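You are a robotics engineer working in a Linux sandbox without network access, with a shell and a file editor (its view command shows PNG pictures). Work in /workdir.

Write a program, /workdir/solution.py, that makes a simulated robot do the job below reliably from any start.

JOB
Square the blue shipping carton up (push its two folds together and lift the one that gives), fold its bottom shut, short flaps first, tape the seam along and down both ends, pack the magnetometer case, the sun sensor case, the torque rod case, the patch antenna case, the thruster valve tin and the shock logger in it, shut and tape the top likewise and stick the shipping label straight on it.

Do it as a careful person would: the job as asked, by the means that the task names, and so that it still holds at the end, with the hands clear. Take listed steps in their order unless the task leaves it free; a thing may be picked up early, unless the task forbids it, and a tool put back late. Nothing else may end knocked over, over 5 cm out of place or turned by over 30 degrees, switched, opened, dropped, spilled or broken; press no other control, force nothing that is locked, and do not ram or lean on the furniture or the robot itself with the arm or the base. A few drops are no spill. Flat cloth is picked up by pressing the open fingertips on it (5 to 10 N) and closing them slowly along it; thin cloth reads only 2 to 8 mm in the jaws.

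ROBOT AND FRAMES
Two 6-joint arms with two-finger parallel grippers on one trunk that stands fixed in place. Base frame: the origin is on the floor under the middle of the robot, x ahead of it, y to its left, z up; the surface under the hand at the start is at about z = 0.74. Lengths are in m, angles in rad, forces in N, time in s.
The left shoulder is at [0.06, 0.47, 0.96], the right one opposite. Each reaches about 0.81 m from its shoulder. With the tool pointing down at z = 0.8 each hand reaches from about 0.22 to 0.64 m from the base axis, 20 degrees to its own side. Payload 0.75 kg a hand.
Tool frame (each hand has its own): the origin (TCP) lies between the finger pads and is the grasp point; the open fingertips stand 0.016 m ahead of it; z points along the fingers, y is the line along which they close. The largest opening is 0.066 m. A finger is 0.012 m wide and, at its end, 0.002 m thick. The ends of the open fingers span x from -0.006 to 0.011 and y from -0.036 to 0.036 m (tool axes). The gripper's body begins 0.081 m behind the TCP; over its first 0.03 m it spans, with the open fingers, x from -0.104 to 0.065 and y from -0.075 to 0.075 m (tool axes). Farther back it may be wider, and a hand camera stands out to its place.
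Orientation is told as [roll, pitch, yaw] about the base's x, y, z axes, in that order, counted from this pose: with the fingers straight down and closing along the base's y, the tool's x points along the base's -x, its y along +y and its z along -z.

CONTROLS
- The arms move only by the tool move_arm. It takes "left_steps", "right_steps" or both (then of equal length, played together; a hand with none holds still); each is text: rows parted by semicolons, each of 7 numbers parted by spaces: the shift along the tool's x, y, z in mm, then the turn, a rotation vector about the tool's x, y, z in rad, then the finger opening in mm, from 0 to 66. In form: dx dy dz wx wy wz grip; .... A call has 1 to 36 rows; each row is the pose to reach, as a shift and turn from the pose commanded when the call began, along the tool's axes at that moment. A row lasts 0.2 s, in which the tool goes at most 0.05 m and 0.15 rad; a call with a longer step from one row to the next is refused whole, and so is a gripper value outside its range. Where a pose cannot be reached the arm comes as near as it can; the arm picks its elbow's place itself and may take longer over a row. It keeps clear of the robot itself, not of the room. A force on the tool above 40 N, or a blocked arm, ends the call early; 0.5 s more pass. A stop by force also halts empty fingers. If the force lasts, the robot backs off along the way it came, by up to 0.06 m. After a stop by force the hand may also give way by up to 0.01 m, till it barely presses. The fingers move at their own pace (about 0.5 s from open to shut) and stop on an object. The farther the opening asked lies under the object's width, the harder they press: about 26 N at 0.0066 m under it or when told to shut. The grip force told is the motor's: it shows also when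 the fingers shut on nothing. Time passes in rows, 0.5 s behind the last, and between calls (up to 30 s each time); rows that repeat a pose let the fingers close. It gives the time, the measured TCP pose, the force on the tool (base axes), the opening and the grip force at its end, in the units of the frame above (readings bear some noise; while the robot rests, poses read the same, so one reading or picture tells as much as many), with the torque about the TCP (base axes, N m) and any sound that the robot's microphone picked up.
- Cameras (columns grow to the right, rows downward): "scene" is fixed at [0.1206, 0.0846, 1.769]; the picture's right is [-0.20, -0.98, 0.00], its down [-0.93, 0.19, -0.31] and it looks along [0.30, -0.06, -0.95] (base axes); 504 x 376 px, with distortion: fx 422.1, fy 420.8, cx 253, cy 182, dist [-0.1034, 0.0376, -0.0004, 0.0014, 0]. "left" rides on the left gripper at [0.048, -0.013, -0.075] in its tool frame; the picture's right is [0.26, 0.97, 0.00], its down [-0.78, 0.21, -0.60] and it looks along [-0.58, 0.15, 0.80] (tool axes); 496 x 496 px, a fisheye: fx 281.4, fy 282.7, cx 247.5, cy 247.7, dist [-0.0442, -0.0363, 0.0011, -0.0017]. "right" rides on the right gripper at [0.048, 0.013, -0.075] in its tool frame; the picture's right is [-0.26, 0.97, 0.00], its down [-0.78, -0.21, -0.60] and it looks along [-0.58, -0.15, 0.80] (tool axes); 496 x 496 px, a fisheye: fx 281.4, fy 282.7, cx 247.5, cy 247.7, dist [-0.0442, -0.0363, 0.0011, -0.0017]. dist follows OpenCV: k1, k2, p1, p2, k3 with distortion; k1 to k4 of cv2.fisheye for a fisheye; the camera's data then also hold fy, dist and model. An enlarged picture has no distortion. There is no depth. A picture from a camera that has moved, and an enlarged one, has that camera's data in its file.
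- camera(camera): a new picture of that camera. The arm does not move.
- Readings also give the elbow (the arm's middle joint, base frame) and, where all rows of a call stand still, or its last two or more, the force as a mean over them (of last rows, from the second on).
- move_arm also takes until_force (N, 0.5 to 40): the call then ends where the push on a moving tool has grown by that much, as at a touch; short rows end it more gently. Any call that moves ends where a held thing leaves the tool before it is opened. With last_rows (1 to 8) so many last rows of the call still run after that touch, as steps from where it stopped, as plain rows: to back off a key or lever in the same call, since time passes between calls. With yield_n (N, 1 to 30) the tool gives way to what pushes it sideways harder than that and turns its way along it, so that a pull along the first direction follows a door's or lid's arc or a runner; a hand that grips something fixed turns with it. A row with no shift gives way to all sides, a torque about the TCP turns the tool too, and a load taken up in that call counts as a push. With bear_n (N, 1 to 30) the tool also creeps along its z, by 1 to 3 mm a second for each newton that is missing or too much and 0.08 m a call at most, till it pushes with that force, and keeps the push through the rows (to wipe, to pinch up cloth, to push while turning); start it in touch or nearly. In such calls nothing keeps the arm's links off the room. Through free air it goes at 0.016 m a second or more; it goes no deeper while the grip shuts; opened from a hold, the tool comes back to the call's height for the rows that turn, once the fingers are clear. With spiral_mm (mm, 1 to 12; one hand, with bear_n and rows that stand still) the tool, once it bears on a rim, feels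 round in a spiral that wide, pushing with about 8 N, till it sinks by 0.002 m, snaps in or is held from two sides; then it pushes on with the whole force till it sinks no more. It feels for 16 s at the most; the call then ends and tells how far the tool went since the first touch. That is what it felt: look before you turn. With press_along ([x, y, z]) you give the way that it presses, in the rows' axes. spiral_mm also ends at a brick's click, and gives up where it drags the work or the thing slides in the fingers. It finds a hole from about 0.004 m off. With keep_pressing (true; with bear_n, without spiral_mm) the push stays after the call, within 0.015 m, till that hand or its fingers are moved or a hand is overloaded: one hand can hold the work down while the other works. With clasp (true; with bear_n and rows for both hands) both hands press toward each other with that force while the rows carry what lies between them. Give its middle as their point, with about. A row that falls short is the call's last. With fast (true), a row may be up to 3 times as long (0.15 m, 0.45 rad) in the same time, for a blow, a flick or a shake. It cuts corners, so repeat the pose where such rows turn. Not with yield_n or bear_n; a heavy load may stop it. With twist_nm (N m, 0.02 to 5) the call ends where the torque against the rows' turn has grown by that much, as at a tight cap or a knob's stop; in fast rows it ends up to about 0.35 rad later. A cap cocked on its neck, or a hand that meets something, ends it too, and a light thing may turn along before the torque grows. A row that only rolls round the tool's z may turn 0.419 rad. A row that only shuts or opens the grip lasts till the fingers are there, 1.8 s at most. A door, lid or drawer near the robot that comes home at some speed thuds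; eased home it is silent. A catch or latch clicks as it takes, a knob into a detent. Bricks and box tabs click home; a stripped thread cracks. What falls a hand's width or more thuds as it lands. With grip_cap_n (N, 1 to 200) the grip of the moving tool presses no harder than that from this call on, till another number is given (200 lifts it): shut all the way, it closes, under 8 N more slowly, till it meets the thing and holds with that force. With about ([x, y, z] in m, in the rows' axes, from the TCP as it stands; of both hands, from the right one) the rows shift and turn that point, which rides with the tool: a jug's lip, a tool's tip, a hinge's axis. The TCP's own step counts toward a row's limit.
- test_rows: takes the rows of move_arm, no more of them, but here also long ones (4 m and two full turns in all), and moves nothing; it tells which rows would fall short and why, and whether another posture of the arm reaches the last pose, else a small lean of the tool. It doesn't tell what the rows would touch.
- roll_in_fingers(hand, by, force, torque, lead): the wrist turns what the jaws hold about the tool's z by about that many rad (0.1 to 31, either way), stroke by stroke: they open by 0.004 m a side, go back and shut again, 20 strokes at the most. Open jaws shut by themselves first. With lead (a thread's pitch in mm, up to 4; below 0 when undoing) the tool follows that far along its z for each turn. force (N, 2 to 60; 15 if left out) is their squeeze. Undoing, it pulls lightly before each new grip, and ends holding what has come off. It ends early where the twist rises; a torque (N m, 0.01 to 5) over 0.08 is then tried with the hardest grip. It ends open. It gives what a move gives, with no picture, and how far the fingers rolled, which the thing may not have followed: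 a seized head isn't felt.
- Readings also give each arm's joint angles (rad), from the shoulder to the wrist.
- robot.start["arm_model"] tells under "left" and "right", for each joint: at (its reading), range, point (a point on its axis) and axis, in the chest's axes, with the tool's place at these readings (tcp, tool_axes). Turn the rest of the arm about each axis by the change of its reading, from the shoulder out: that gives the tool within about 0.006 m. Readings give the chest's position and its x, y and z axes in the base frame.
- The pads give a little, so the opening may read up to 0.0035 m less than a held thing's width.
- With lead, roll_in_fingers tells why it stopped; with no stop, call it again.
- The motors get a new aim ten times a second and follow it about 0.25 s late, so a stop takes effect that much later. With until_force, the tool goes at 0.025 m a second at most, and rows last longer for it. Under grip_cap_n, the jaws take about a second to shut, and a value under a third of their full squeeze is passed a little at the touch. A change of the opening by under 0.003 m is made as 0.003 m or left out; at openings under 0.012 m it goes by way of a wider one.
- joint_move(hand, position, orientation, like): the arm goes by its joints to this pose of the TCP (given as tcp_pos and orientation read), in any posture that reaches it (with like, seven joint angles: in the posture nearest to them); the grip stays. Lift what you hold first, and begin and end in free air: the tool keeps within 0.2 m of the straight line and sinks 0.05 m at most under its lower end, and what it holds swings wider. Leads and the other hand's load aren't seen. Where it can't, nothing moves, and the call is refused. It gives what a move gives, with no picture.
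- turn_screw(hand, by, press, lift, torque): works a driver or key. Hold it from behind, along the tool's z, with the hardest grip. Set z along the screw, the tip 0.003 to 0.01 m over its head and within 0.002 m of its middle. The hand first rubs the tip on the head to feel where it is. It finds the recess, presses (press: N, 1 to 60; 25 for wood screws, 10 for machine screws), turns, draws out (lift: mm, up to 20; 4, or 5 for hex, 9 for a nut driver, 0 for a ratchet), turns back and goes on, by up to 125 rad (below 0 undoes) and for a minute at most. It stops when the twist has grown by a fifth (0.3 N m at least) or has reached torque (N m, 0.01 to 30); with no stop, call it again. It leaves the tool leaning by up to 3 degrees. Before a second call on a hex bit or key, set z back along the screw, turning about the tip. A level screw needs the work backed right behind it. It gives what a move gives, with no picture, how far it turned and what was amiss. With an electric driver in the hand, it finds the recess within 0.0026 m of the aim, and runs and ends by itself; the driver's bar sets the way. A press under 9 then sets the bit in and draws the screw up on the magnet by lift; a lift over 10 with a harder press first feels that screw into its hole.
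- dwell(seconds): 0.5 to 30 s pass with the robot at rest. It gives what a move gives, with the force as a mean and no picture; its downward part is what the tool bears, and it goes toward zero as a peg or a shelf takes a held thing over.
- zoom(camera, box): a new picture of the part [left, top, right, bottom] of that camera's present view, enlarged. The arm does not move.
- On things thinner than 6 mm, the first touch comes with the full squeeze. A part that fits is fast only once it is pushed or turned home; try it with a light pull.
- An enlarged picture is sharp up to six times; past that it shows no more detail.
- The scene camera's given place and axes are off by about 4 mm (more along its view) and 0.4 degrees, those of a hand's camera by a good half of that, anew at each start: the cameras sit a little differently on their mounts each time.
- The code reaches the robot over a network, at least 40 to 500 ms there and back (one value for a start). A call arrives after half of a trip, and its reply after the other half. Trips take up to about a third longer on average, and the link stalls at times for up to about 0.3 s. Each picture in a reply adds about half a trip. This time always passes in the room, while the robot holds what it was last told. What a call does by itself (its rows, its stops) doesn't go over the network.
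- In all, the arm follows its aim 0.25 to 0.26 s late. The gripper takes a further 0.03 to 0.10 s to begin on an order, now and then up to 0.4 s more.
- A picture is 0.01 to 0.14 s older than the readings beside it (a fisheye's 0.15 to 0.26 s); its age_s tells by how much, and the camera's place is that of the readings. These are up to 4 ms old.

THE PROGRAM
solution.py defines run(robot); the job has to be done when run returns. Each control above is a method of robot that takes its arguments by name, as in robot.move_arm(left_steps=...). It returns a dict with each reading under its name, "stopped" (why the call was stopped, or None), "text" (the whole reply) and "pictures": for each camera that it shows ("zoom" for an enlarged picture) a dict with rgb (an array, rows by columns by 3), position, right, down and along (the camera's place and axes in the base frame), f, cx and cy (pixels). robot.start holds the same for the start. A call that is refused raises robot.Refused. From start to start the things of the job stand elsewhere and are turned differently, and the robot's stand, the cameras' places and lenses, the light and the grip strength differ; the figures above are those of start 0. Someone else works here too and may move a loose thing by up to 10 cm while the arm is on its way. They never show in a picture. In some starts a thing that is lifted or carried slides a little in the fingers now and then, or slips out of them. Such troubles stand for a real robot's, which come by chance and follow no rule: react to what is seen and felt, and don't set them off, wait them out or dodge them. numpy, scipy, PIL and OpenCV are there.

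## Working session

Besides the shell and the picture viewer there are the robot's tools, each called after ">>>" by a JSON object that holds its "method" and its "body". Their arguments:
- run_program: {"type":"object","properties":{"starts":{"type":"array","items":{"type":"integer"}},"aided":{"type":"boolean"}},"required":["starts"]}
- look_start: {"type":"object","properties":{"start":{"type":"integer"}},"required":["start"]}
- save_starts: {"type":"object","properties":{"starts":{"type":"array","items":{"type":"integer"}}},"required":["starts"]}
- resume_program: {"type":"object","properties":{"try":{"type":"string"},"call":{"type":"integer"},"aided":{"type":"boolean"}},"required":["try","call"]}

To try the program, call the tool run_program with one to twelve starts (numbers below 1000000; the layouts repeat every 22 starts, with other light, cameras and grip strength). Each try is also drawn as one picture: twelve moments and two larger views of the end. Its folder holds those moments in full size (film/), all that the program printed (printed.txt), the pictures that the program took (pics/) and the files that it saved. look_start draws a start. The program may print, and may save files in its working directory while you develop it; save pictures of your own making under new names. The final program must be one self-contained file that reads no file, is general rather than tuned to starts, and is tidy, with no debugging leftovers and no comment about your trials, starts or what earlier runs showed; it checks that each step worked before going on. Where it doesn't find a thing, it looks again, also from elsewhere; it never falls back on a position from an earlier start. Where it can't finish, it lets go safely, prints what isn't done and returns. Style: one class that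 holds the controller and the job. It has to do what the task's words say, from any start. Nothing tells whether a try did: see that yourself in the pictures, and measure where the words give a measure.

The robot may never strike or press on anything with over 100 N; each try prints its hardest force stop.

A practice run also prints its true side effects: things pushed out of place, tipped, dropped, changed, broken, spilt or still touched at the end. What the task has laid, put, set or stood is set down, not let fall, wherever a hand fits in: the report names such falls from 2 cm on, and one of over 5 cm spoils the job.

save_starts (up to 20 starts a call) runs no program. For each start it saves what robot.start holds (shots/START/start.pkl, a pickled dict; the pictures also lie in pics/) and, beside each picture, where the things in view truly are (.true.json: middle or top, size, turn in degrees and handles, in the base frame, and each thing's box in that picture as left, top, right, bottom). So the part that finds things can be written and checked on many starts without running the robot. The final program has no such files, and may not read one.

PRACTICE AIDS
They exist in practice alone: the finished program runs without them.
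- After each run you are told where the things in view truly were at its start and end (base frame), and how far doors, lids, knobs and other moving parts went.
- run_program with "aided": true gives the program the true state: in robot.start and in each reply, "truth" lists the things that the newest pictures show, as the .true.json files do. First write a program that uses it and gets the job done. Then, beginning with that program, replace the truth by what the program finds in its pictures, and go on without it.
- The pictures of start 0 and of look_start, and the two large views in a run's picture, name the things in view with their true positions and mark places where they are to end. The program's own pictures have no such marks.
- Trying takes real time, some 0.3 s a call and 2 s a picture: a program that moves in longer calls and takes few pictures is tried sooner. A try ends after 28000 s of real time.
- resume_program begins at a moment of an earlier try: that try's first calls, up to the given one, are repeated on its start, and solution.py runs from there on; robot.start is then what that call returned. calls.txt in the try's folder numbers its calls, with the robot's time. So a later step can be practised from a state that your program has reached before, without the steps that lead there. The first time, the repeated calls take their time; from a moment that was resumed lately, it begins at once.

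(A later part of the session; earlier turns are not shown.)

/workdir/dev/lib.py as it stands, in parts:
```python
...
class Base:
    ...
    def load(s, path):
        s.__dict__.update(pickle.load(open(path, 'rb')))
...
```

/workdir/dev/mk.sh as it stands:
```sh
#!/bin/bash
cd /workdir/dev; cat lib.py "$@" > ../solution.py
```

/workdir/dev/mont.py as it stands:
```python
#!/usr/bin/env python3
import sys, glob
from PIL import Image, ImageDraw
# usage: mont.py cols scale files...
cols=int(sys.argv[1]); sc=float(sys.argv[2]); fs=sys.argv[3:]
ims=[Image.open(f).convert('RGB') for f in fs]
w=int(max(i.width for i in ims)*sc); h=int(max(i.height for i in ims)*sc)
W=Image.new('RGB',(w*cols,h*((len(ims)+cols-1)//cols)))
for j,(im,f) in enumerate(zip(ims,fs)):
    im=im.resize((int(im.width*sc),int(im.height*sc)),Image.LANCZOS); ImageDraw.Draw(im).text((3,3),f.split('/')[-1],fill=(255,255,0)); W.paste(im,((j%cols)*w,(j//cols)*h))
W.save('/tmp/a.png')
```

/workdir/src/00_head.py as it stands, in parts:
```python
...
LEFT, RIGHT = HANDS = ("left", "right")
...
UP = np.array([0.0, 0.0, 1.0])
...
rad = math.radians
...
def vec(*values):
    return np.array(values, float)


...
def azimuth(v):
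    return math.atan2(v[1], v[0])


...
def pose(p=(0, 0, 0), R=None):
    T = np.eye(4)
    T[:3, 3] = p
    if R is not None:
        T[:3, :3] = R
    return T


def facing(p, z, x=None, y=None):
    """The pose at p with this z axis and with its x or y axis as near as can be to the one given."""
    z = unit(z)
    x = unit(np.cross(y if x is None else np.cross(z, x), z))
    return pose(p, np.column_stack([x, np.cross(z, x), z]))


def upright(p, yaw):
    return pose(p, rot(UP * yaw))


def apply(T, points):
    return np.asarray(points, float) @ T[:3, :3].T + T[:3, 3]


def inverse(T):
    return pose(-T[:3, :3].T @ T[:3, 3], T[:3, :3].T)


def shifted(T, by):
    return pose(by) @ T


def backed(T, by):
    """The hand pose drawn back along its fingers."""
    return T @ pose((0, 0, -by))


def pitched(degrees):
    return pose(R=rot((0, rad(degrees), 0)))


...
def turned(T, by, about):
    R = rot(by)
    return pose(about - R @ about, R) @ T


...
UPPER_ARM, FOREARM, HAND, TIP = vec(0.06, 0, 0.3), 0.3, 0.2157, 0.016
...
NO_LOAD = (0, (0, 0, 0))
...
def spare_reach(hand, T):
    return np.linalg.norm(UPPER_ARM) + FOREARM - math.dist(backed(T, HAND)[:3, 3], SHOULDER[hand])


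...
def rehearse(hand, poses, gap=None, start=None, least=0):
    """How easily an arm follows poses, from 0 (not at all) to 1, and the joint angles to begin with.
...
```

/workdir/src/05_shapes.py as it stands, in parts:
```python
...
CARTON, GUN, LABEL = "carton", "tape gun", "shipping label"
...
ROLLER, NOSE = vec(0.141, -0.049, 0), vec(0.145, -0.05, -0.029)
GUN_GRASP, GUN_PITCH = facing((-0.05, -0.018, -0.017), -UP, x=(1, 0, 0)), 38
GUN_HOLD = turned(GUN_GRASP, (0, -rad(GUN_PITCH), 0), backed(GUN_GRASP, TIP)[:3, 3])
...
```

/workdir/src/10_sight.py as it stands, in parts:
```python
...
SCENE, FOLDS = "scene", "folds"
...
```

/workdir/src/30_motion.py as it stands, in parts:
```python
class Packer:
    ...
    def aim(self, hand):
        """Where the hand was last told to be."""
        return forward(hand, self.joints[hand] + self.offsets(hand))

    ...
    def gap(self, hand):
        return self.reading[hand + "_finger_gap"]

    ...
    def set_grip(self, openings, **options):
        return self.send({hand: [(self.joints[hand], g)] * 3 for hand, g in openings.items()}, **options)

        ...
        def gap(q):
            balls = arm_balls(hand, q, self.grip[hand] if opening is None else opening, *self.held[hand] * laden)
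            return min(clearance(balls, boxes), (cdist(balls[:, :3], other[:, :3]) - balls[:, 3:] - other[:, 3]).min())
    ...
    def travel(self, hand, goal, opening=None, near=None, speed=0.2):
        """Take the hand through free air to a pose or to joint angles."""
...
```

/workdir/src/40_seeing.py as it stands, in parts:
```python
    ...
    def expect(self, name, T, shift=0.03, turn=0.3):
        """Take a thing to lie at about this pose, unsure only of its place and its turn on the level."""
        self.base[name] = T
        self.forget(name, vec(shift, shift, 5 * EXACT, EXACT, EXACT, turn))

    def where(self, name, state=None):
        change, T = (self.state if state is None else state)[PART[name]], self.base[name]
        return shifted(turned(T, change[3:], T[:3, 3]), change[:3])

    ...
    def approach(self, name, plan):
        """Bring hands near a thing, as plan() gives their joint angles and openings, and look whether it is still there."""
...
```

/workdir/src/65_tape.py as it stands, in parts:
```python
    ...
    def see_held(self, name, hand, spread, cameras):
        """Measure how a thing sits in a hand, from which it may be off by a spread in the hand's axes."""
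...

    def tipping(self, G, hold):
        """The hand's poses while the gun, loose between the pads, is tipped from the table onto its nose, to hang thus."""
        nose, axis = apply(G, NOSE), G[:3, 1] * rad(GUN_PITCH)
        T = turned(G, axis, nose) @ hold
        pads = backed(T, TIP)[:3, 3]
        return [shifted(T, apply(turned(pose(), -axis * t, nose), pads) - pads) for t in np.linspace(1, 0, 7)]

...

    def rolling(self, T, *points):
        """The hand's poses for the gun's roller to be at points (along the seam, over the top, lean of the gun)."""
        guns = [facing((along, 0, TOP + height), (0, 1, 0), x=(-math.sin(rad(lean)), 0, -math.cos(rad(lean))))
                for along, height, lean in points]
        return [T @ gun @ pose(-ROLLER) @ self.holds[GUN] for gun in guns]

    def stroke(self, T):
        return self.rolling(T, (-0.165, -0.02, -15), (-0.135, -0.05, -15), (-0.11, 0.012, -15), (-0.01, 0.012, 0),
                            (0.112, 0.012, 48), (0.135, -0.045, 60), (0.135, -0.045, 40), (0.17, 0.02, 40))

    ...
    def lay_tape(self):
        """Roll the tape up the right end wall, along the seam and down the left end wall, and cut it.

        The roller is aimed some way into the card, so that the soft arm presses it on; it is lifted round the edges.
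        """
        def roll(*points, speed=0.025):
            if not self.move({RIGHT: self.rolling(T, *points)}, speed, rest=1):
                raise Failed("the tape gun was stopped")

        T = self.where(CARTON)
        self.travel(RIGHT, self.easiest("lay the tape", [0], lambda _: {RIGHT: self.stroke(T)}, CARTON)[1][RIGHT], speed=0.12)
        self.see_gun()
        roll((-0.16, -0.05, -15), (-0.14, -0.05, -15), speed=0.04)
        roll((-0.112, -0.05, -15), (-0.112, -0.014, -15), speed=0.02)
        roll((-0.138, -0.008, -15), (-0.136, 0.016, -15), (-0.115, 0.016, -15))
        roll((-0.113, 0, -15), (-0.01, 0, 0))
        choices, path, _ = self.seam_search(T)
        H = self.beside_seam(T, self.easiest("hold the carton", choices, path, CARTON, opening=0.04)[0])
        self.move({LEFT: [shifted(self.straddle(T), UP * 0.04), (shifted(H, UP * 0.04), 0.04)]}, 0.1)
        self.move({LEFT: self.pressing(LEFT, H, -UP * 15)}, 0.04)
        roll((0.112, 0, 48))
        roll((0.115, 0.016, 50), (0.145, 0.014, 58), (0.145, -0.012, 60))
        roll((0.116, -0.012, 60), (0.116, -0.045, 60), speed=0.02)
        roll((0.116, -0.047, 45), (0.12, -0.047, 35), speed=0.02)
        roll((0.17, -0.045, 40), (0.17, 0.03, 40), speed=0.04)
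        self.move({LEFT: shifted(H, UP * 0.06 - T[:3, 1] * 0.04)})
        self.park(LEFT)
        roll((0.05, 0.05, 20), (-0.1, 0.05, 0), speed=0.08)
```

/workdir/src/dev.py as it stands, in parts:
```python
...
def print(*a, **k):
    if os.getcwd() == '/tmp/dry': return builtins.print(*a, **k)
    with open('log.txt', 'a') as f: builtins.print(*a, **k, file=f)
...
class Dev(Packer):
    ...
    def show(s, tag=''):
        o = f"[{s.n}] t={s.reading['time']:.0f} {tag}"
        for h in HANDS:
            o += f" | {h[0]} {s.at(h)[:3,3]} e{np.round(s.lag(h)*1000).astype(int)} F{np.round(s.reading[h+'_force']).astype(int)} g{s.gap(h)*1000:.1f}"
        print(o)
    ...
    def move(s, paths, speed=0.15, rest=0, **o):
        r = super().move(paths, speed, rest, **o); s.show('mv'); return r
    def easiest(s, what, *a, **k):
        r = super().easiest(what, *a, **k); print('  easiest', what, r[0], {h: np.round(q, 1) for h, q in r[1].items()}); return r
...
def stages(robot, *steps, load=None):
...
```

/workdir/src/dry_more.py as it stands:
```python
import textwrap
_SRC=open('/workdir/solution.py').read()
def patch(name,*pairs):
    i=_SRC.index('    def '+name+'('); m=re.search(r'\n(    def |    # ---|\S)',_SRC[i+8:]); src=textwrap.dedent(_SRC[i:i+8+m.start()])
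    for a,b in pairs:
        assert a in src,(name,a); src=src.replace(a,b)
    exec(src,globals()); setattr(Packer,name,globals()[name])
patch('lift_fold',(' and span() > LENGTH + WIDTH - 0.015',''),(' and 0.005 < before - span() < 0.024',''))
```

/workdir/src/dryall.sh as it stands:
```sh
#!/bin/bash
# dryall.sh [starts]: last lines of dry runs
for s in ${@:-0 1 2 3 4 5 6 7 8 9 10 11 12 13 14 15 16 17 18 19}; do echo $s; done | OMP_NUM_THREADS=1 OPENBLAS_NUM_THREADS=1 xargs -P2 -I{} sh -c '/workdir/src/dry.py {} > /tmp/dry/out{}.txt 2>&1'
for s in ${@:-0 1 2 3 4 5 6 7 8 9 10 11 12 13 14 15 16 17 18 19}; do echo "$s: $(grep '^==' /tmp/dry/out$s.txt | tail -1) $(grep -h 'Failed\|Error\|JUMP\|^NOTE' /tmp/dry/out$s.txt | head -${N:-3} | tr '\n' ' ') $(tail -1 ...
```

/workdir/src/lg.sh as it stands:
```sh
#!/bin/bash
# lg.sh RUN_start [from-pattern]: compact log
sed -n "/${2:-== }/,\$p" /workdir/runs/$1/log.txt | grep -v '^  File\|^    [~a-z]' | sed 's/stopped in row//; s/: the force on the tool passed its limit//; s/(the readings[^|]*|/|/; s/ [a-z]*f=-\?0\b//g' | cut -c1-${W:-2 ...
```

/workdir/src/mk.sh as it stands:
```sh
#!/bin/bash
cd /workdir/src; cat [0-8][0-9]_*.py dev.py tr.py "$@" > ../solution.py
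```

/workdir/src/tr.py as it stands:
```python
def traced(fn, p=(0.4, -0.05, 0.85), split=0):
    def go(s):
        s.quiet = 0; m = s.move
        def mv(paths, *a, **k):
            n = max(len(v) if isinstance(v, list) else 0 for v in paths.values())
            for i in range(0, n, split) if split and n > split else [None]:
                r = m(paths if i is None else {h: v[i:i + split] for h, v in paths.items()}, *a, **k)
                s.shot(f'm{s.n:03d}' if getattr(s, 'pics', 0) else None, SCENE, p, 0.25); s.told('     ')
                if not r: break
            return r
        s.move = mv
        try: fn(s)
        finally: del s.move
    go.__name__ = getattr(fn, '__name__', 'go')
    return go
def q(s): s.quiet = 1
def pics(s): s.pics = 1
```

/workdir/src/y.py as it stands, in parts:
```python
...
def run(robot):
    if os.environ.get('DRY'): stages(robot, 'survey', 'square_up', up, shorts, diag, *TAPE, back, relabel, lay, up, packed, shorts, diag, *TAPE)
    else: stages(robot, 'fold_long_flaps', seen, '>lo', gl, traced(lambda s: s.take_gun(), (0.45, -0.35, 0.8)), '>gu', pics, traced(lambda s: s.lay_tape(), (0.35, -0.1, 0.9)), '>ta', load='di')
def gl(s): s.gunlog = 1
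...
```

```bash
cd /workdir/src; cat > y1.py <<'E'
def test(s):
    for z in (0.876, 0.7925):
      for x,y,yaw in ((0.35,-0.1,145),(0.39,-0.1,145),(0.35,-0.1,150),(0.35,-0.19,135),(0.38,-0.07,135),(0.42,-0.2,130),(0.38,-0.12,130),(0.38,-0.12,120),(0.35,-0.1,110),(0.35,-0.05,90)):
        o=''
        for pitch in (30, 38, 45, 52, 60, 70, 80):
            G = GUN_GRASP; s.holds[GUN] = turned(G, (0, -rad(pitch), 0), backed(G, TIP)[:3, 3])
            P = s.stroke(upright((x,y,z),rad(yaw)))
            o+=f' | {rehearse(RIGHT,P)[0]:.2f} {min(spare_reach(RIGHT,T) for T in P):.2f}'
        print(z,x,y,yaw,o)
def run(robot): stages(robot,'survey',test)
E
./mk.sh y1.py; ./dry.py 0; grep -n "grip" ../runs/072_start0/calls.txt | head -3; sed -n 170,184p ../runs/072_start0/calls.txt | cut -c1-150; python3 /workdir/dev/mont.py 2 1 ../runs/072_start0/f0183_tape.png ../runs/072_start0/f0173_tape.png
```

```text
== survey
== test
0.876 0.35 -0.1 145  | 0.98 0.12 | 0.98 0.09 | 0.98 0.07 | 0.99 0.04 | 0.45 0.02 | 0.00 -0.01 | 0.00 -0.04
0.876 0.39 -0.1 145  | 0.98 0.10 | 0.98 0.07 | 0.99 0.05 | 0.75 0.03 | 0.14 0.01 | 0.00 -0.02 | 0.00 -0.05
0.876 0.35 -0.1 150  | 0.98 0.11 | 0.98 0.08 | 0.98 0.06 | 0.99 0.04 | 0.45 0.02 | 0.00 -0.01 | 0.00 -0.04
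0.876 0.35 -0.19 135  | 0.98 0.14 | 0.98 0.12 | 0.98 0.09 | 0.99 0.07 | 0.99 0.05 | 0.40 0.02 | 0.00 -0.01
0.876 0.38 -0.07 135  | 0.98 0.04 | 0.36 0.01 | 0.00 -0.01 | 0.00 -0.03 | 0.00 -0.06 | 0.00 -0.09 | 0.00 -0.12
0.876 0.42 -0.2 130  | 0.98 0.13 | 0.98 0.10 | 0.98 0.08 | 0.99 0.06 | 0.75 0.03 | 0.00 -0.00 | 0.00 -0.03
0.876 0.38 -0.12 130  | 0.98 0.06 | 0.81 0.03 | 0.23 0.01 | 0.00 -0.01 | 0.00 -0.04 | 0.00 -0.07 | 0.00 -0.10
0.876 0.38 -0.12 120  | 0.17 0.01 | 0.00 -0.02 | 0.00 -0.04 | 0.00 -0.06 | 0.00 -0.09 | 0.00 -0.12 | 0.00 -0.14
0.876 0.35 -0.1 110  | 0.00 -0.06 | 0.00 -0.09 | 0.00 -0.11 | 0.00 -0.13 | 0.00 -0.15 | 0.00 -0.18 | 0.00 -0.20
0.876 0.35 -0.05 90  | 0.00 -0.20 | 0.00 -0.22 | 0.00 -0.24 | 0.00 -0.26 | 0.00 -0.28 | 0.00 -0.30 | 0.00 -0.32
0.7925 0.35 -0.1 145  | 0.40 0.15 | 0.98 0.12 | 0.98 0.10 | 0.98 0.08 | 0.99 0.05 | 0.51 0.02 | 0.00 -0.01
0.7925 0.39 -0.1 145  | 0.44 0.13 | 0.98 0.11 | 0.98 0.09 | 0.99 0.07 | 0.99 0.04 | 0.29 0.01 | 0.00 -0.02
0.7925 0.35 -0.1 150  | 0.34 0.14 | 0.98 0.12 | 0.98 0.10 | 0.98 0.08 | 0.99 0.05 | 0.64 0.03 | 0.00 -0.00
0.7925 0.35 -0.19 135  | 0.46 0.17 | 0.98 0.15 | 0.98 0.13 | 0.98 0.10 | 0.99 0.08 | 0.99 0.05 | 0.51 0.02
0.7925 0.38 -0.07 135  | 0.58 0.06 | 0.76 0.04 | 0.31 0.01 | 0.00 -0.01 | 0.00 -0.04 | 0.00 -0.07 | 0.00 -0.10
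0.7925 0.42 -0.2 130  | 0.39 0.16 | 0.98 0.14 | 0.98 0.11 | 0.98 0.09 | 0.99 0.06 | 0.83 0.03 | 0.11 0.00
0.7925 0.38 -0.12 130  | 0.55 0.08 | 0.98 0.05 | 0.75 0.03 | 0.22 0.01 | 0.00 -0.02 | 0.00 -0.05 | 0.00 -0.07
0.7925 0.38 -0.12 120  | 0.35 0.02 | 0.00 -0.01 | 0.00 -0.03 | 0.00 -0.05 | 0.00 -0.07 | 0.00 -0.10 | 0.00 -0.13
0.7925 0.35 -0.1 110  | 0.00 -0.05 | 0.00 -0.08 | 0.00 -0.10 | 0.00 -0.12 | 0.00 -0.14 | 0.00 -0.17 | 0.00 -0.19
0.7925 0.35 -0.05 90  | 0.00 -0.19 | 0.00 -0.22 | 0.00 -0.24 | 0.00 -0.25 | 0.00 -0.27 | 0.00 -0.29 | 0.00 -0.31
dry end 0 10.0
170 341.4 s zoom
171 345.2 s move_arm
172 346.4 s dwell
173 346.7 s zoom
174 349.3 s move_arm
175 349.5 s zoom
176 351.1 s move_arm
177 352.4 s move_arm
178 357.4 s move_arm
179 357.6 s zoom
180 359.0 s move_arm
181 360.7 s move_arm
182 360.9 s zoom
183 361.3 s zoom
```

View /tmp/a.png

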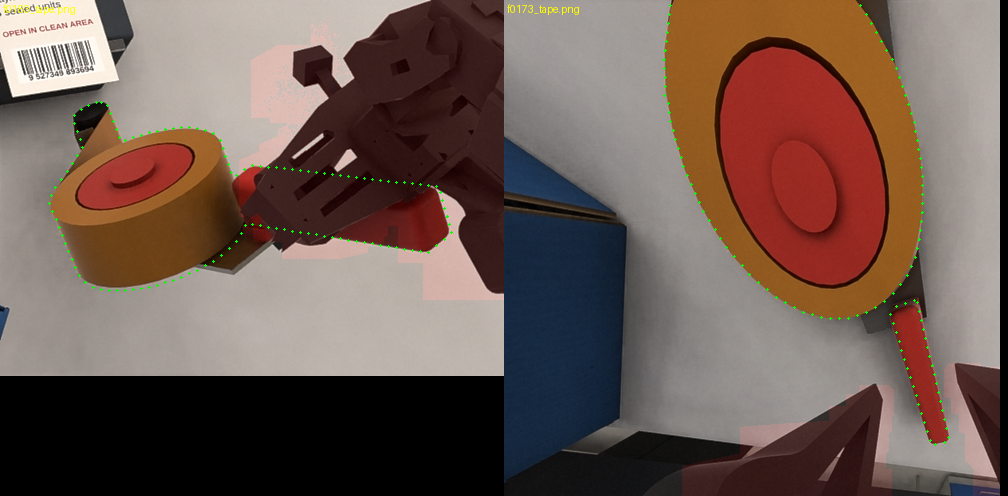

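```bash
cd /workdir/src; python3 - <<'E'
t=open('65_tape.py').read()
a=t.index('    def tipping'); b=t.index('    def rolling')
t=t[:a]+'''    def on_nose(self, G, degrees):
        """The hand's pose with the gun in it tipped from the table onto its nose."""
        return turned(G, G[:3, 1] * rad(degrees), apply(G, NOSE)) @ self.holds[GUN]

    def tipping(self, G):
        """The hand's poses while the gun, loose between the pads, turns from lying flat to how it is held."""
        T = self.on_nose(G, GUN_PITCH)
        pads = [backed(self.on_nose(G, degrees), TIP)[:3, 3] for degrees in np.linspace(0, GUN_PITCH, 7)]
        return [shifted(T, p - pads[-1]) for p in pads]

    def gun_spot(self, G):
        """The gun's pose, turned a little if the wrist's stop is in the way there, and joint angles over its handle."""
        def path(G):
            T = self.tipping(G)[0]
            return {RIGHT: [backed(T, 0.09), T, shifted(self.on_nose(G, STEEP), UP * 0.03)]}

        choices = [turned(G, UP * rad(turn), (G @ GUN_GRASP)[:3, 3]) for turn in (0, 4, -4, 8, -8, 12, -12, 16, -16)]
        G, q = self.easiest("reach the tape gun", choices, path, GUN, "table", opening=0.04, most=0.4, laden=False)
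        return G, q[RIGHT]

    def swing(self, G):
        """The hand's poses from over the gun's place to the carton. The gun hangs steeply, or it would slip round."""
        last = self.stroke(self.where(CARTON))[0]
        first, turn = azimuth(G[:3, 0]), azimuth(self.where(CARTON)[:3, 1]) - azimuth(G[:3, 0])

        def path(choice):
            place, pitch, way = choice
            hands = [upright((0, 0, 0), yaw) @ pitched(pitch) @ self.holds[GUN]
                     for yaw in first + np.linspace(0, way * (way * turn % (2 * math.pi)), 7)]
            return {RIGHT: [shifted(self.on_nose(G, STEEP), UP * 0.03), *[pose(place, T[:3, :3]) for T in hands], last]}

        places = (0.38, -0.47, 1.01), (0.33, -0.5, 1.01), (0.4, -0.56, 1.01), (0.36, -0.45, 1.1)
        return path(self.easiest("swing the tape gun", itertools.product(places, (68, 58), (1, -1)), path, most=0.4)[0])[RIGHT]

    def take_gun(self):
        """Take the gun by its handle and tip it onto its nose, so that it hangs from the hand at a slant."""
        self.holds[GUN] = GUN_HOLD
        self.approach(GUN, lambda: {RIGHT: (self.gun_spot(self.where(GUN))[1], 0.04)})
        self.gun_place = self.where(GUN)
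        G = self.gun_spot(self.gun_place)[0]
        self.move({RIGHT: self.tipping(G)[0]}, 0.06)
        self.set_grip({RIGHT: 0})
        self.set_grip({RIGHT: 0}, grip_cap_n=10)
        self.move({RIGHT: self.tipping(G)}, 0.05, rest=2)
        self.set_grip({RIGHT: 0}, grip_cap_n=200)
        self.move({RIGHT: self.on_nose(G, STEEP)}, 0.05)
        self.load[RIGHT] = 0.3, apply(inverse(GUN_HOLD), (0.02, -0.005, -0.005))
        self.move({RIGHT: shifted(self.on_nose(G, STEEP), UP * 0.03)}, 0.05)
        self.see_gun()
        self.move({RIGHT: self.swing(G)}, 0.1)

    def see_gun(self):
        return self.see_held(GUN, RIGHT, vec(0.005, 0.001, 0.004, 0.02, 0.1, 0.02), [SCENE])

    def put_gun_back(self):
        G = self.gun_spot(self.gun_place)[0]
        self.move({RIGHT: self.swing(G)[-2::-1]}, 0.1)
        self.see_gun()
        self.move({RIGHT: [shifted(self.on_nose(G, STEEP), UP * up) for up in (0.015, 0)] + [self.on_nose(G, GUN_PITCH)]}, 0.04)
        self.set_grip({RIGHT: 0}, grip_cap_n=10)
        self.load[RIGHT], self.held[RIGHT] = NO_LOAD, []
        self.move({RIGHT: self.tipping(G)[::-1]}, 0.05, rest=2)
        self.set_grip({RIGHT: 0.04}, grip_cap_n=200)
        self.move({RIGHT: backed(self.aim(RIGHT), 0.09)})
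        self.expect(GUN, G)

'''+t[b:]
t=t.replace('''        self.travel(RIGHT, self.easiest("lay the tape", [0], lambda _: {RIGHT: self.stroke(T)}, CARTON)[1][RIGHT], speed=0.12)
''','')
t=t.replace("roll((0.05, 0.05, 20), (-0.1, 0.05, 0), speed=0.08)","roll((0.05, 0.04, 20), (-0.15, 0.04, -5), speed=0.08)")
open('65_tape.py','w').write(t)
def sub(f,a,b):
    t=open(f).read(); assert a in t,(f,a); open(f,'w').write(t.replace(a,b,1))
sub('05_shapes.py','GUN_GRASP, GUN_PITCH = facing((-0.05, -0.018, -0.017), -UP, x=(1, 0, 0)), 38','GUN_GRASP, GUN_PITCH, STEEP = facing((-0.042, -0.0175, -0.017), -UP, x=(1, 0, 0)), 38, 50')
sub('dev.py',"g{s.gap(h)*1000:.1f}\"","g{s.gap(h)*1000:.1f}\" + (f\"/{s.reading[h+'_grip_force']:.0f}\" if s.reading[h+'_grip_force'] > 2 else '')")
sub('y.py',"stages(robot, 'fold_long_flaps', seen, '>lo', gl,","stages(robot, gl,"); sub('y.py',"load='di'","load='lo'")
E
./mk.sh y.py; ./dryall.sh | cut -c1-220;  grep -h 'swing' /tmp/dry/out*.txt | sort | uniq | cut -c28-
```

```text
0: == take_gun NOTE [ 0.35 -0.1 ] 145 0.9 Failed: there is no room to swing the tape gun  dry end 0 260.10
1: == take_gun NOTE [ 0.35 -0.1 ] 145 0.9 Failed: there is no room to swing the tape gun  dry end 1 261.30
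2: == take_gun NOTE [ 0.35 -0.1 ] 145 0.9 Failed: there is no room to swing the tape gun  dry end 2 263.80
3: == put_gun_back NOTE [ 0.389 -0.1  ] 145 0.9 NOTE [ 0.389 -0.1  ] 145 0.9  dry end 3 728.99
4: == up NOTE [ 0.35 -0.1 ] 145 0.9 Failed: there is no clear way for the right hand  dry end 4 497.60
5: == put_gun_back NOTE [ 0.35 -0.1 ] 145 0.9 NOTE [ 0.35 -0.1 ] 145 0.9  dry end 5 726.99
6: == put_gun_back NOTE [ 0.35 -0.1 ] 145 0.9 NOTE [ 0.35 -0.1 ] 145 0.9  dry end 6 743.29
7: == take_gun NOTE [ 0.35 -0.1 ] 145 0.9 Failed: there is no room to swing the tape gun  dry end 7 296.70
8: == put_gun_back NOTE [ 0.35 -0.1 ] 145 0.9 NOTE [ 0.35 -0.1 ] 145 0.9  dry end 8 777.19
9: == put_gun_back NOTE [ 0.35 -0.1 ] 145 0.9 NOTE [ 0.35 -0.1 ] 145 0.9  dry end 9 738.29
10: == take_gun NOTE [ 0.35 -0.1 ] 145 0.9 Failed: there is no room to swing the tape gun  dry end 10 255.0
11: == take_gun NOTE [ 0.35 -0.1 ] 145 0.9 Failed: there is no room to swing the tape gun  dry end 11 264.5
12: == put_gun_back NOTE [ 0.35 -0.1 ] 145 0.9 NOTE [ 0.35 -0.1 ] 145 0.9  dry end 12 729.9
13: == take_gun JUMP left 0.9486012845559895 NOTE [ 0.35 -0.19] 135 0.43 Failed: there is no room to swing the tape gun  dry end 13 267.5
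14: == put_gun_back NOTE [ 0.35 -0.1 ] 145 0.9 NOTE [ 0.35 -0.1 ] 145 0.9  dry end 14 773.5
15: == put_gun_back NOTE [ 0.35 -0.1 ] 145 0.9 NOTE [ 0.35 -0.1 ] 145 0.9  dry end 15 732.4
16: == put_gun_back NOTE [ 0.35 -0.1 ] 145 0.9 NOTE [ 0.35 -0.1 ] 145 0.9  dry end 16 725.5
17: == take_gun JUMP left 1.2561560961217357 NOTE [ 0.38 -0.07] 135 0.51 Failed: there is no room to swing the tape gun  dry end 17 271.3
18: == put_gun_back NOTE [ 0.35 -0.1 ] 145 0.9 NOTE [ 0.35 -0.1 ] 145 0.9  dry end 18 740.0
19: == put_gun_back NOTE [ 0.35 -0.1 ] 145 0.9 NOTE [ 0.35 -0.1 ] 145 0.9  dry end 19 730.7
7, in swing
n [[0.33, -0.5, 1.01], 68, 1] {'r': (0.4, [-0.0, 0.4, 1.4, -0.0, 1.5, 2.9])}
n [[0.36, -0.45, 1.1], 58, -1] {'r': (0.23, [0.1, 0.4, 1.4, 0.0, 1.5, -2.9])}
n [[0.36, -0.45, 1.1], 58, -1] {'r': (0.23, [0.1, 0.5, 1.4, 0.1, 1.5, -2.9])}
n [[0.36, -0.45, 1.1], 58, -1] {'r': (0.33, [0.2, 0.6, 1.2, 0.1, 1.6, -2.8])}
n [[0.36, -0.45, 1.1], 58, -1] {'r': (0.33, [0.3, 0.5, 1.4, 0.1, 1.5, -2.7])}
n [[0.36, -0.45, 1.1], 58, -1] {'r': (0.44, [0.1, 0.4, 1.5, 0.1, 1.5, -2.9])}
n [[0.36, -0.45, 1.1], 58, -1] {'r': (0.45, [0.0, 0.6, 1.1, 0.0, 1.6, -2.9])}
n [[0.36, -0.45, 1.1], 58, -1] {'r': (0.46, [0.0, 0.5, 1.3, 0.1, 1.5, -2.9])}
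n [[0.38, -0.47, 1.01], 68, 1] {'r': (0.41, [0.2, 0.5, 1.3, -0.0, 1.6, 2.9])}
n [[0.38, -0.47, 1.01], 68, 1] {'r': (0.54, [0.1, 0.7, 1.0, -0.1, 1.7, 2.9])}
n [[0.38, -0.47, 1.01], 68, 1] {'r': (0.69, [0.1, 0.3, 1.6, -0.1, 1.4, 2.8])}
n [[0.4, -0.56, 1.01], 68, 1] {'r': (0.72, [-0.3, 0.5, 1.3, -0.1, 1.5, 2.8])}
 swing the tape gun
```

>>> {"method": "resume_program", "body": {"try": "072_start0", "call": 170, "aided": true}}

```text
start 0: the program ran to its end; ended at 363 s after 15 calls; force stops 0; side effects: ship carton back bottom is still touched; ship carton front bottom is still touched; ship gun is still touched; picture: runs/073_start0/film.png
truly, at the start (base frame, m): blue shipping carton middle [0.391, -0.018, 0.742], turned -96.0 degrees; magnetometer case middle [0.532, 0.235, 0.754], turned -41.0 degrees; blue shipping carton inside top [0.346, -0.013, 0.828], turned -96.0 degrees; sun sensor case middle [0.585, 0.082, 0.753], turned 87.0 degrees; torque rod case middle [0.401, 0.359, 0.754], turned -23.0 degrees; patch antenna case middle [0.442, 0.157, 0.751], turned 100.0 degrees; thruster valve tin middle [0.304, 0.316, 0.756], turned 8.0 degrees; shock logger middle [0.334, 0.212, 0.75], turned 44.0 degrees; shipping label middle [0.658, -0.363, 0.815], turned -92.0 degrees; blue shipping carton left wall middle [0.394, 0.017, 0.749], turned to 2.0 degrees (shut 90.0, open 0.0); blue shipping carton left top flap middle [0.484, 0.008, 0.749], turned to 0.0 degrees (shut 90.0, open 0.0); blue shipping carton left bottom flap middle [0.305, 0.026, 0.749], turned to 0.0 degrees (shut 90.0, open 0.0); blue shipping carton back bottom flap middle [0.28, -0.177, 0.752], turned to 0.0 degrees (shut 90.0, open 0.0); blue shipping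 carton front bottom flap middle [0.297, -0.008, 0.742], turned to 0.0 degrees (shut 90.0, open 0.0); blue shipping carton back wall middle [0.374, -0.187, 0.752], turned to 178.0 degrees (shut 90.0, open 0.0); blue shipping carton front top flap middle [0.484, -0.027, 0.742], turned to 0.0 degrees (shut 90.0, open 0.0)
truly, at the end (base frame, m): blue shipping carton middle [0.308, -0.171, 0.876], turned -31.0 degrees; magnetometer case middle [0.532, 0.235, 0.754], turned -41.0 degrees; sun sensor case middle [0.585, 0.082, 0.753], turned 87.0 degrees; torque rod case middle [0.401, 0.359, 0.754], turned -23.0 degrees; patch antenna case middle [0.442, 0.157, 0.751], turned 100.0 degrees; thruster valve tin middle [0.304, 0.316, 0.756], turned 8.0 degrees; shock logger middle [0.334, 0.212, 0.75], turned 44.0 degrees; shipping label middle [0.658, -0.363, 0.815], turned -92.0 degrees; blue shipping carton left bottom flap middle [0.284, -0.053, 0.922], turned to 91.4 degrees (shut 90.0, open 0.0); blue shipping carton back bottom flap middle [0.37, -0.056, 0.927], turned to 90.3 degrees (shut 90.0, open 0.0); red tape gun middle [0.49, -0.369, 0.893], turned 25.0 degrees; blue shipping carton front bottom flap middle [0.33, -0.134, 0.927], turned to 90.3 degrees (shut 90.0, open 0.0); blue shipping carton left wall middle [0.246, -0.032, 0.876], turned to 92.1 degrees (shut 90.0, open 0.0); blue shipping carton back wall middle [0.393, -0.019, 0.876], turned to 87.9 degrees (shut 90.0, open 0.0); blue shipping carton right bottom flap middle [0.417, -0.137, 0.923], turned to 90.6 degrees (shut 90.0, open 0.0); blue shipping carton left top flap middle [0.246, -0.032, 0.786], turned to -0.0 degrees (shut 90.0, open 0.0)
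truly, parts that move: blue shipping carton left wall turns from 90 (shut) to 0 (open) degrees: 2 at the start, 2 to 92.1 on the way, 92.1 at the end; blue shipping carton left top flap turns from 90 (shut) to 0 (open) degrees: 0 at the start, -0.1 to 0 on the way, -0 at the end; blue shipping carton left bottom flap turns from 90 (shut) to 0 (open) degrees: 0 at the start, 0 to 91.4 on the way, 91.4 at the end; blue shipping carton back bottom flap turns from 90 (shut) to 0 (open) degrees: 0 at the start, -0.1 to 90.3 on the way, 90.3 at the end; blue shipping carton front bottom flap turns from 90 (shut) to 0 (open) degrees: 0 at the start, -0.3 to 90.3 on the way, 90.3 at the end; blue shipping carton back wall turns from 90 (shut) to 0 (open) degrees: 178 at the start, 87.9 to 178 on the way, 87.9 at the end; blue shipping carton front top flap turns from 90 (shut) to 0 (open) degrees: 0 at the start, 0 to 1.2 on the way, 1.2 at the end; blue shipping carton right bottom flap turns from 90 (shut) to 0 (open) degrees: 90.5 at the start, 90.5 to 90.6 on the way, 90.6 at the end
```

```bash
cd /workdir/src; W=300 ./lg.sh 073_start0 | sed 's/lw=.*rbf=9.//; s/| l [^|]*|/|/; s/truth ([^)]*)//' | grep -v '^ why'; WHYS=1 WHY=17 BACK=13 ./dry.py 0 | grep why |  sed "s/[(){}',]//g" | cut -c1-130
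```

```text
== gl
   gun [0.417, -0.404, 0.769] 27.0 0
== <lambda>
 easiest reach the tape gun T {'r': (0.55, [0.1, 0.1, 2.2, 0.0, 0.9, 2.8])}
 [173] fit tape right 0.81 [ 0.413 -0.402 0.769] 26.6 [-0.1 0.5 -0.5 1.2 1.7 2.1]
[174] t=349 mv | r [ 0.382 -0.437 0.752] e[-1 0 0] F[2 0 2] g40.0   gun [0.417, -0.404, 0.769] 27.0 0
[178] t=357 mv | r [ 0.433 -0.412 0.859] e[-1 0 -2] F[-7 0 -2] g22.1/11   gun [0.468, -0.379, 0.85] 27.0 37
[181] t=360 mv | r [ 0.459 -0.399 0.886] e[0 0 0] F[-6 -1 -2] g21.8/26   gun [0.492, -0.368, 0.868] 26.0 48
[183] t=362 mv | r [ 0.461 -0.399 0.916] e[2 0 0] F[ 0 0 -7] g21.8/26   gun [0.491, -0.369, 0.894] 25.0 55
 [185] fit tape scene 0.63 [ 0.483 -0.368 0.898] 25.7 
ake_gun(), (0.45, -0.35, 0.8)), '>gu', pics, traced(lambda s: s.lay_tape(), (0.35, -0.1, 0.9)), '>ta', load='lo') ~~~~~~~~~~^^ ~~~~~~~~~~^^^ ~~~~~~~~~~~~^^^^^^^^^^^^^^^^^^^^^^^^^^^^^^^^^^^^^^^^^^^^^^^^^^^^^^^^^^^^^^^^^^^^^^^^^^^^^^^^^^^^ ~~~~~~~~~~~~~~^^^^^^^^^^^^^^^^^^^^^^^^^^^^^^^^^^^^
<run_path>.Failed: there is no room to swing the tape gun

[185] t=362 end | r [ 0.461 -0.398 0.916] e[2 0 0] F[ 0 0 -7] g21.8/26
   why [[0.38 -0.47 1.01] 68 1] right room: 0.17 reach: 0.112 bend: 0.89 gap: -0.002 shippi 0 || room: 9 reach: 9 bend: 9 gap: 9  
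   why [[0.38 -0.47 1.01] 68 -1] right room: 0.17 reach: 0.122 bend: 1.47 gap: -0.002 shippi 0 lost: 2 || room: 9 reach: 9 bend: 9
   why [[0.38 -0.47 1.01] 58 1] right room: 0.17 reach: 0.112 bend: 1.01 gap: -0.002 shippi 0 || room: 9 reach: 9 bend: 9 gap: 9  
   why [[0.38 -0.47 1.01] 58 -1] right room: 0.17 reach: 0.122 bend: 1.47 gap: -0.002 shippi 0 lost: 2 || room: 9 reach: 9 bend: 9
   why [[0.33 -0.5 1.01] 68 1] right room: 0.17 reach: 0.112 bend: 0.93 gap: -0.002 shippi 0 || room: 9 reach: 9 bend: 9 gap: 9  l
   why [[0.33 -0.5 1.01] 68 -1] right room: 0.17 reach: 0.122 bend: 1.47 gap: -0.002 shippi 0 lost: 2 || room: 9 reach: 9 bend: 9 
   why [[0.33 -0.5 1.01] 58 1] right room: 0.17 reach: 0.112 bend: 1.01 gap: -0.002 shippi 0 || room: 9 reach: 9 bend: 9 gap: 9  l
   why [[0.33 -0.5 1.01] 58 -1] right room: 0.17 reach: 0.122 bend: 1.47 gap: -0.002 shippi 0 lost: 2 || room: 9 reach: 9 bend: 9 
   why [[0.4 -0.56 1.01] 68 1] right room: 0.17 reach: 0.107 bend: 0.83 gap: -0.002 shippi 0 || room: 9 reach: 9 bend: 9 gap: 9  l
   why [[0.4 -0.56 1.01] 68 -1] right room: 0.14 reach: 0.092 bend: 1.47 gap: -0.002 shippi 0 lost: 3 || room: 9 reach: 9 bend: 9 
   why [[0.4 -0.56 1.01] 58 1] right room: 0.17 reach: 0.112 bend: 1.01 gap: -0.002 shippi 0 || room: 9 reach: 9 bend: 9 gap: 9  l
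   why [[0.4 -0.56 1.01] 58 -1] right room: 0.15 reach: 0.113 bend: 1.47 gap: -0.002 shippi 0 lost: 3 || room: 9 reach: 9 bend: 9 
   why [[0.36 -0.45 1.1] 68 1] right room: 0.17 reach: 0.122 bend: 1.47 gap: -0.002 shippi 0 lost: 1 || room: 9 reach: 9 bend: 9 g
   why [[0.36 -0.45 1.1] 68 -1] right room: 0.17 reach: 0.122 bend: 1.47 gap: -0.002 shippi 0 lost: 1 || room: 9 reach: 9 bend: 9 
   why [[0.36 -0.45 1.1] 58 1] right room: 0.14 reach: 0.102 bend: 1.01 gap: -0.002 shippi 0 || room: 9 reach: 9 bend: 9 gap: 9  l
   why [[0.36 -0.45 1.1] 58 -1] right room: 0.14 reach: 0.102 bend: 1.47 gap: -0.002 shippi 0 lost: 2 || room: 9 reach: 9 bend: 9 
```

```bash
cd /workdir/runs; for d in 038_start2 039_start2 040_start2; do echo $d; cat $d/printed.txt | cut -c1-260 | head -24; done; grep 'gun \[' 073_start0/log.txt | sed 's/.*gun/gun/'
```

```text
038_start2
[ 0.318  0.413  2.102  0.     0.627 -2.911]
[173] t=291  | l [0.343 0.001 0.932] e[4 1 9] F[ 4 -2 11] g65.9 | r [ 0.393 -0.364  0.812] e[-1 -3  0] F[2 1 2] g49.9
[175] t=293  | l [0.343 0.001 0.932] e[4 1 9] F[ 4 -1 11] g65.9 | r [ 0.392 -0.363  0.751] e[-2 -3 -1] F[0 1 2] g49.9
[177] t=296  | l [0.343 0.001 0.932] e[4 1 9] F[ 4 -1 11] g65.9 | r [ 0.39  -0.364  0.75 ] e[-3 -3 -2] F[-1 -2  2] g21.9
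a carton ([0.341, -0.111, 0.877], -34.0, 90) lw=92 rw=92 bw=88 ltf=-0 rbf=91 lbf=93 bbf=90 btf=0 rtf=0 fbf=90 ftf=1 gun ([0.442, -0.339, 0.769], 6.0, 0)
checkpoint g0 call 178
[179] t=299  | l [0.343 0.001 0.932] e[4 1 9] F[ 4  0 10] g65.9 | r [ 0.414 -0.361  0.813] e[-1 -2 -4] F[ 1  0 -7] g22.0
 carton ([0.341, -0.111, 0.877], -34.0, 90) lw=92 rw=92 bw=88 ltf=-0 rbf=91 lbf=93 bbf=90 btf=0 rtf=0 fbf=90 ftf=1 gun ([0.467, -0.335, 0.815], 6.0, 19)
[181] t=302  | l [0.343 0.001 0.932] e[4 1 9] F[ 3 -2 10] g65.9 | r [ 0.45  -0.357  0.865] e[-2 -2 -1] F[-6 -2 -3] g22.0
b carton ([0.341, -0.111, 0.877], -34.0, 90) lw=92 rw=92 bw=88 ltf=-0 rbf=91 lbf=93 bbf=90 btf=0 rtf=0 fbf=90 ftf=1 gun ([0.501, -0.332, 0.851], 6.0, 37)
[183] t=303  | l [0.343 0.001 0.932] e[4 1 9] F[ 4 -1 11] g65.9 | r [ 0.451 -0.357  0.865] e[-1 -2 -1] F[-5 -1 -3] g21.7
[185] t=306  | l [0.343 0.001 0.932] e[3 1 9] F[ 4 -1 10] g65.9 | r [ 0.451 -0.358  0.96 ] e[-1 -3 -6] F[ 1  0 -8] g21.7
c carton ([0.341, -0.111, 0.876], -34.0, 90) lw=92 rw=92 bw=88 ltf=-0 rbf=91 lbf=93 bbf=90 btf=0 rtf=0 fbf=90 ftf=1 gun ([0.502, -0.332, 0.946], 5.0, 38)
[187] t=312  | l [0.343 0.001 0.932] e[3 1 9] F[ 4 -1 11] g65.9 | r [ 0.452 -0.358  0.963] e[ 0 -3 -3] F[ 2  1 -6] g21.7
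 carton ([0.341, -0.111, 0.876], -34.0, 90) lw=92 rw=92 bw=88 ltf=-0 rbf=91 lbf=93 bbf=90 btf=0 rtf=0 fbf=90 ftf=1 gun ([0.503, -0.332, 0.949], 5.0, 38)
checkpoint g1 call 188
039_start2
[[ 0.793 -0.001  0.609 -0.05 ]
 [ 0.005 -1.    -0.008 -0.022]
 [ 0.609  0.009 -0.793 -0.021]
 [ 0.     0.     0.     1.   ]]
[191] t=321  | l [0.343 0.001 0.932] e[3 1 9] F[ 4 -2 10] g65.9 | r [ 0.572 -0.138  1.079] e[-2  0 -6] F[-6 -3 -7] g21.7
a carton ([0.341, -0.111, 0.876], -34.0, 90) lw=92 rw=92 bw=88 ltf=-0 rbf=91 lbf=93 bbf=90 btf=0 rtf=0 fbf=90 ftf=1 gun ([0.577, -0.159, 1.031], -138.0, 88)
checkpoint t0 call 192
[193] t=323  | l [0.343 0.001 0.932] e[3 1 9] F[ 2 -1 11] g65.9 | r [ 0.542 -0.117  1.051] e[  0   0 -14] F[ 8  4 -4] g21.7
[194] t=324  | l [0.343 0.001 0.932] e[3 1 9] F[ 3 -1 11] g65.9 | r [ 0.539 -0.116  1.051] e[  2  -2 -14] F[ 9  3 -3] g21.7
[195] t=325  | l [0.343 0.001 0.932] e[3 1 9] F[ 2  0 11] g65.9 | r [ 0.536 -0.115  1.052] e[  4  -4 -14] F[10  3 -3] g21.7
[196] t=326  | l [0.342 0.001 0.932] e[3 1 9] F[ 2  0 11] g65.9 | r [ 0.532 -0.112  1.052] e[  5  -5 -13] F[10  1 -2] g21.7
_force: 32.0
right_joint angles: [0.534, 0.279, 0.0, 1.443, 0.579, 0.635, -0.822]
right_elbow: [0.18, -0.3991, 1.2319]
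right joints allow a turn about the tool's z of: [3.84, -2.269]
chest position: [-0.0, -0.0001, 0.9602]
chest axes: [[1.0, 0.0, -0.0001], [0.0, 1.0, 0.0001], [0.0001, -0.0001, 1.0]]
[196] t=326  | l [0.342 0.001 0.932] e[3 1 9] F[ 2  0 11] g65.9 | r [ 0.532 -0.112  1.052] e[  5  -5 -13] F[10  1 -2] g21.7
b carton ([0.341, -0.112, 0.876], -34.0, 90) lw=92 rw=92 bw=88 ltf=-0 rbf=91 lbf=93 bbf=90 btf=0 rtf=0 fbf=90 ftf=1 gun ([0.538, -0.136, 1.004], -84.0, 88)
[198] t=328  | l [0.342 0.001 0.932] e[3 0 9] F[ 2  0 11] g65.9 | r [ 0.535 -0.112  1.094] e[  5  -4 -12] F[ 0 -1 -7] g21.7
c carton ([0.34, -0.112, 0.876], -34.0, 90) lw=92 rw=92 bw=88 ltf=-0 rbf=91 lbf=93 bbf=90 btf=0 rtf=0 fbf=90 ftf=1 gun ([0.54, -0.136, 1.046], -92.0, 88)
[200] t=333  | l [ 0.341 -0.     0.932] e[2 0 9] F[ 1  1 11] g65.9 | r [ 0.504 -0.094  1.109] e[ 13 -12 -12] F[13  2  0] g23.4
d carton ([0.339, -0.112, 0.876], -34.0, 90) lw=92 rw=92 bw=88 ltf=-0 rbf=91 lbf=93 bbf=90 btf=0 rtf=0 fbf=90 ftf=1 gun ([0.517, -0.122, 1.063], -39.0, 88)
[202] t=336  | l [ 0.335 -0.003  0.932] e[-4 -3  9] F[-6  4 14] g66.0 | r [ 0.457 -0.064  1.108] e[ 25 -20 -13] F[17 -2 -2] g28.5
040_start2
[ 3.  5.  8. -1.  3.  2.] [ 0.    1.78  1.31 -0.2   0.38  0.04] [ 1.  1. -1. -1.  1.  1.] [-1.  2. -7.]
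[-3.  7. 13.  6.  2. -7.] [ 0.    1.81  1.3  -0.21  0.32  0.04] [-1.  1.  1.  1. -1. -1.] [-1. -1. -9.]
[ 2. 14. 20.  2. -9. -3.] [ 0.    1.76  1.31 -0.18  0.34  0.04] [ 1. -1.  1. -1. -1.  1.] [ -1.   0. -16.]
[ 4.  2. 17. -3. -3. -0.] [ 0.    1.76  1.31 -0.18  0.39  0.04] [ 1.  1. -1. -1.  1.  1.] [-2.  1. -8.]
[ 0. 18.  8. -5. -0.  3.] [ 0.    1.7   1.33 -0.13  0.43  0.04] [ 1. -1.  1. -1. -1.  1.] [  3.   1. -15.]
[  2.  10.  21.  -3. -12.   5.] [ 0.    1.67  1.34 -0.09  0.44  0.04] [ 1. -1.  1. -1. -1.  1.] [  1.   1. -14.]
[ 2. 13. 17.  3. -4.  1.] [0.   1.71 1.4  0.12 0.52 0.11] [ 1.    -1.     1.    -1.    -1.    -0.495] [ -0.   2. -15.]
[-1. 12.  8. 16. -4.  0.] [0.   1.68 1.39 0.34 0.34 0.15] [ 1.  1.  1. -1. -1.  1.] [ -0.   1. -11.]
[ -0.   5.  16. -20.  -5.  43.] [0.   1.7  1.37 0.3  0.25 0.15] [-1.  1.  1. -1. -1.  1.] [-1. -2. -9.]
[-2.  3. 11. 10. -2.  4.] [0.   1.76 1.41 0.06 0.52 0.11] [-1.  1. -1.  1.  1. -1.] [-0. -0. -7.]
[-4.  1. 16.  6. -3. -9.] [ 0.    1.78  1.31 -0.2   0.35  0.04] [-1.  1. -1.  1.  1. -1.] [-0. -2. -7.]
compliance [ 0.     4.681 10.365 -2.282 -8.363 78.938]
[204] t=341  | l [0.342 0.001 0.932] e[3 0 9] F[ 3 -1 11] g65.9 | r [ 0.542 -0.117  1.063] e[ 0  0 -3] F[ 9  4 -3] g21.7
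[205] t=342  | l [0.342 0.001 0.932] e[3 0 9] F[ 3 -1 10] g65.9 | r [ 0.539 -0.114  1.062] e[ 2  0 -4] F[ 7  4 -3] g21.7
[206] t=343  | l [0.342 0.001 0.932] e[3 0 9] F[ 2  0 11] g65.9 | r [ 0.536 -0.112  1.063] e[ 4 -2 -3] F[10  3 -3] g21.7
[207] t=344  | l [0.342 0.001 0.932] e[3 0 9] F[ 3  0 11] g65.9 | r [ 0.532 -0.11   1.062] e[ 5 -4 -3] F[11  2 -3] g21.7
[208] t=346  | l [0.342 0.001 0.932] e[3 0 9] F[ 2 -1 11] g65.9 | r [ 0.534 -0.111  1.103] e[ 5 -2 -2] F[ 0 -1 -8] g21.7
c carton ([0.34, -0.112, 0.876], -34.0, 90) lw=92 rw=92 bw=88 ltf=-0 rbf=91 lbf=93 bbf=90 btf=0 rtf=0 fbf=90 ftf=1 gun ([0.54, -0.134, 1.054], -66.0, 89)
[210] t=351  | l [0.342 0.001 0.932] e[3 0 9] F[ 4  0 10] g65.9 | r [ 0.49  -0.084  1.133] e[ 0 -2 12] F[6 4 4] g21.7
d carton ([0.34, -0.112, 0.876], -34.0, 90) lw=92 rw=92 bw=88 ltf=-0 rbf=91 lbf=93 bbf=90 btf=0 rtf=0 fbf=90 ftf=1 gun ([0.496, -0.106, 1.083], -29.0, 90)
[212] t=354  | l [0.342 0.001 0.932] e[3 0 9] F[ 2 -1 11] g65.9 | r [ 0.433 -0.045  1.133] e[ 1 -2 12] F[5 5 4] g21.7
e carton ([0.34, -0.112, 0.876], -34.0, 90) lw=92 rw=92 bw=88 ltf=-0 rbf=91 lbf=93 bbf=90 btf=0 rtf=0 fbf=90 ftf=1 gun ([0.439, -0.067, 1.083], -32.0, 90)
checkpoint t1 call 213
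gun [0.417, -0.404, 0.769] 27.0 0
gun [0.417, -0.404, 0.769] 27.0 0
gun [0.468, -0.379, 0.85] 27.0 37
gun [0.492, -0.368, 0.868] 26.0 48
gun [0.491, -0.369, 0.894] 25.0 55
```

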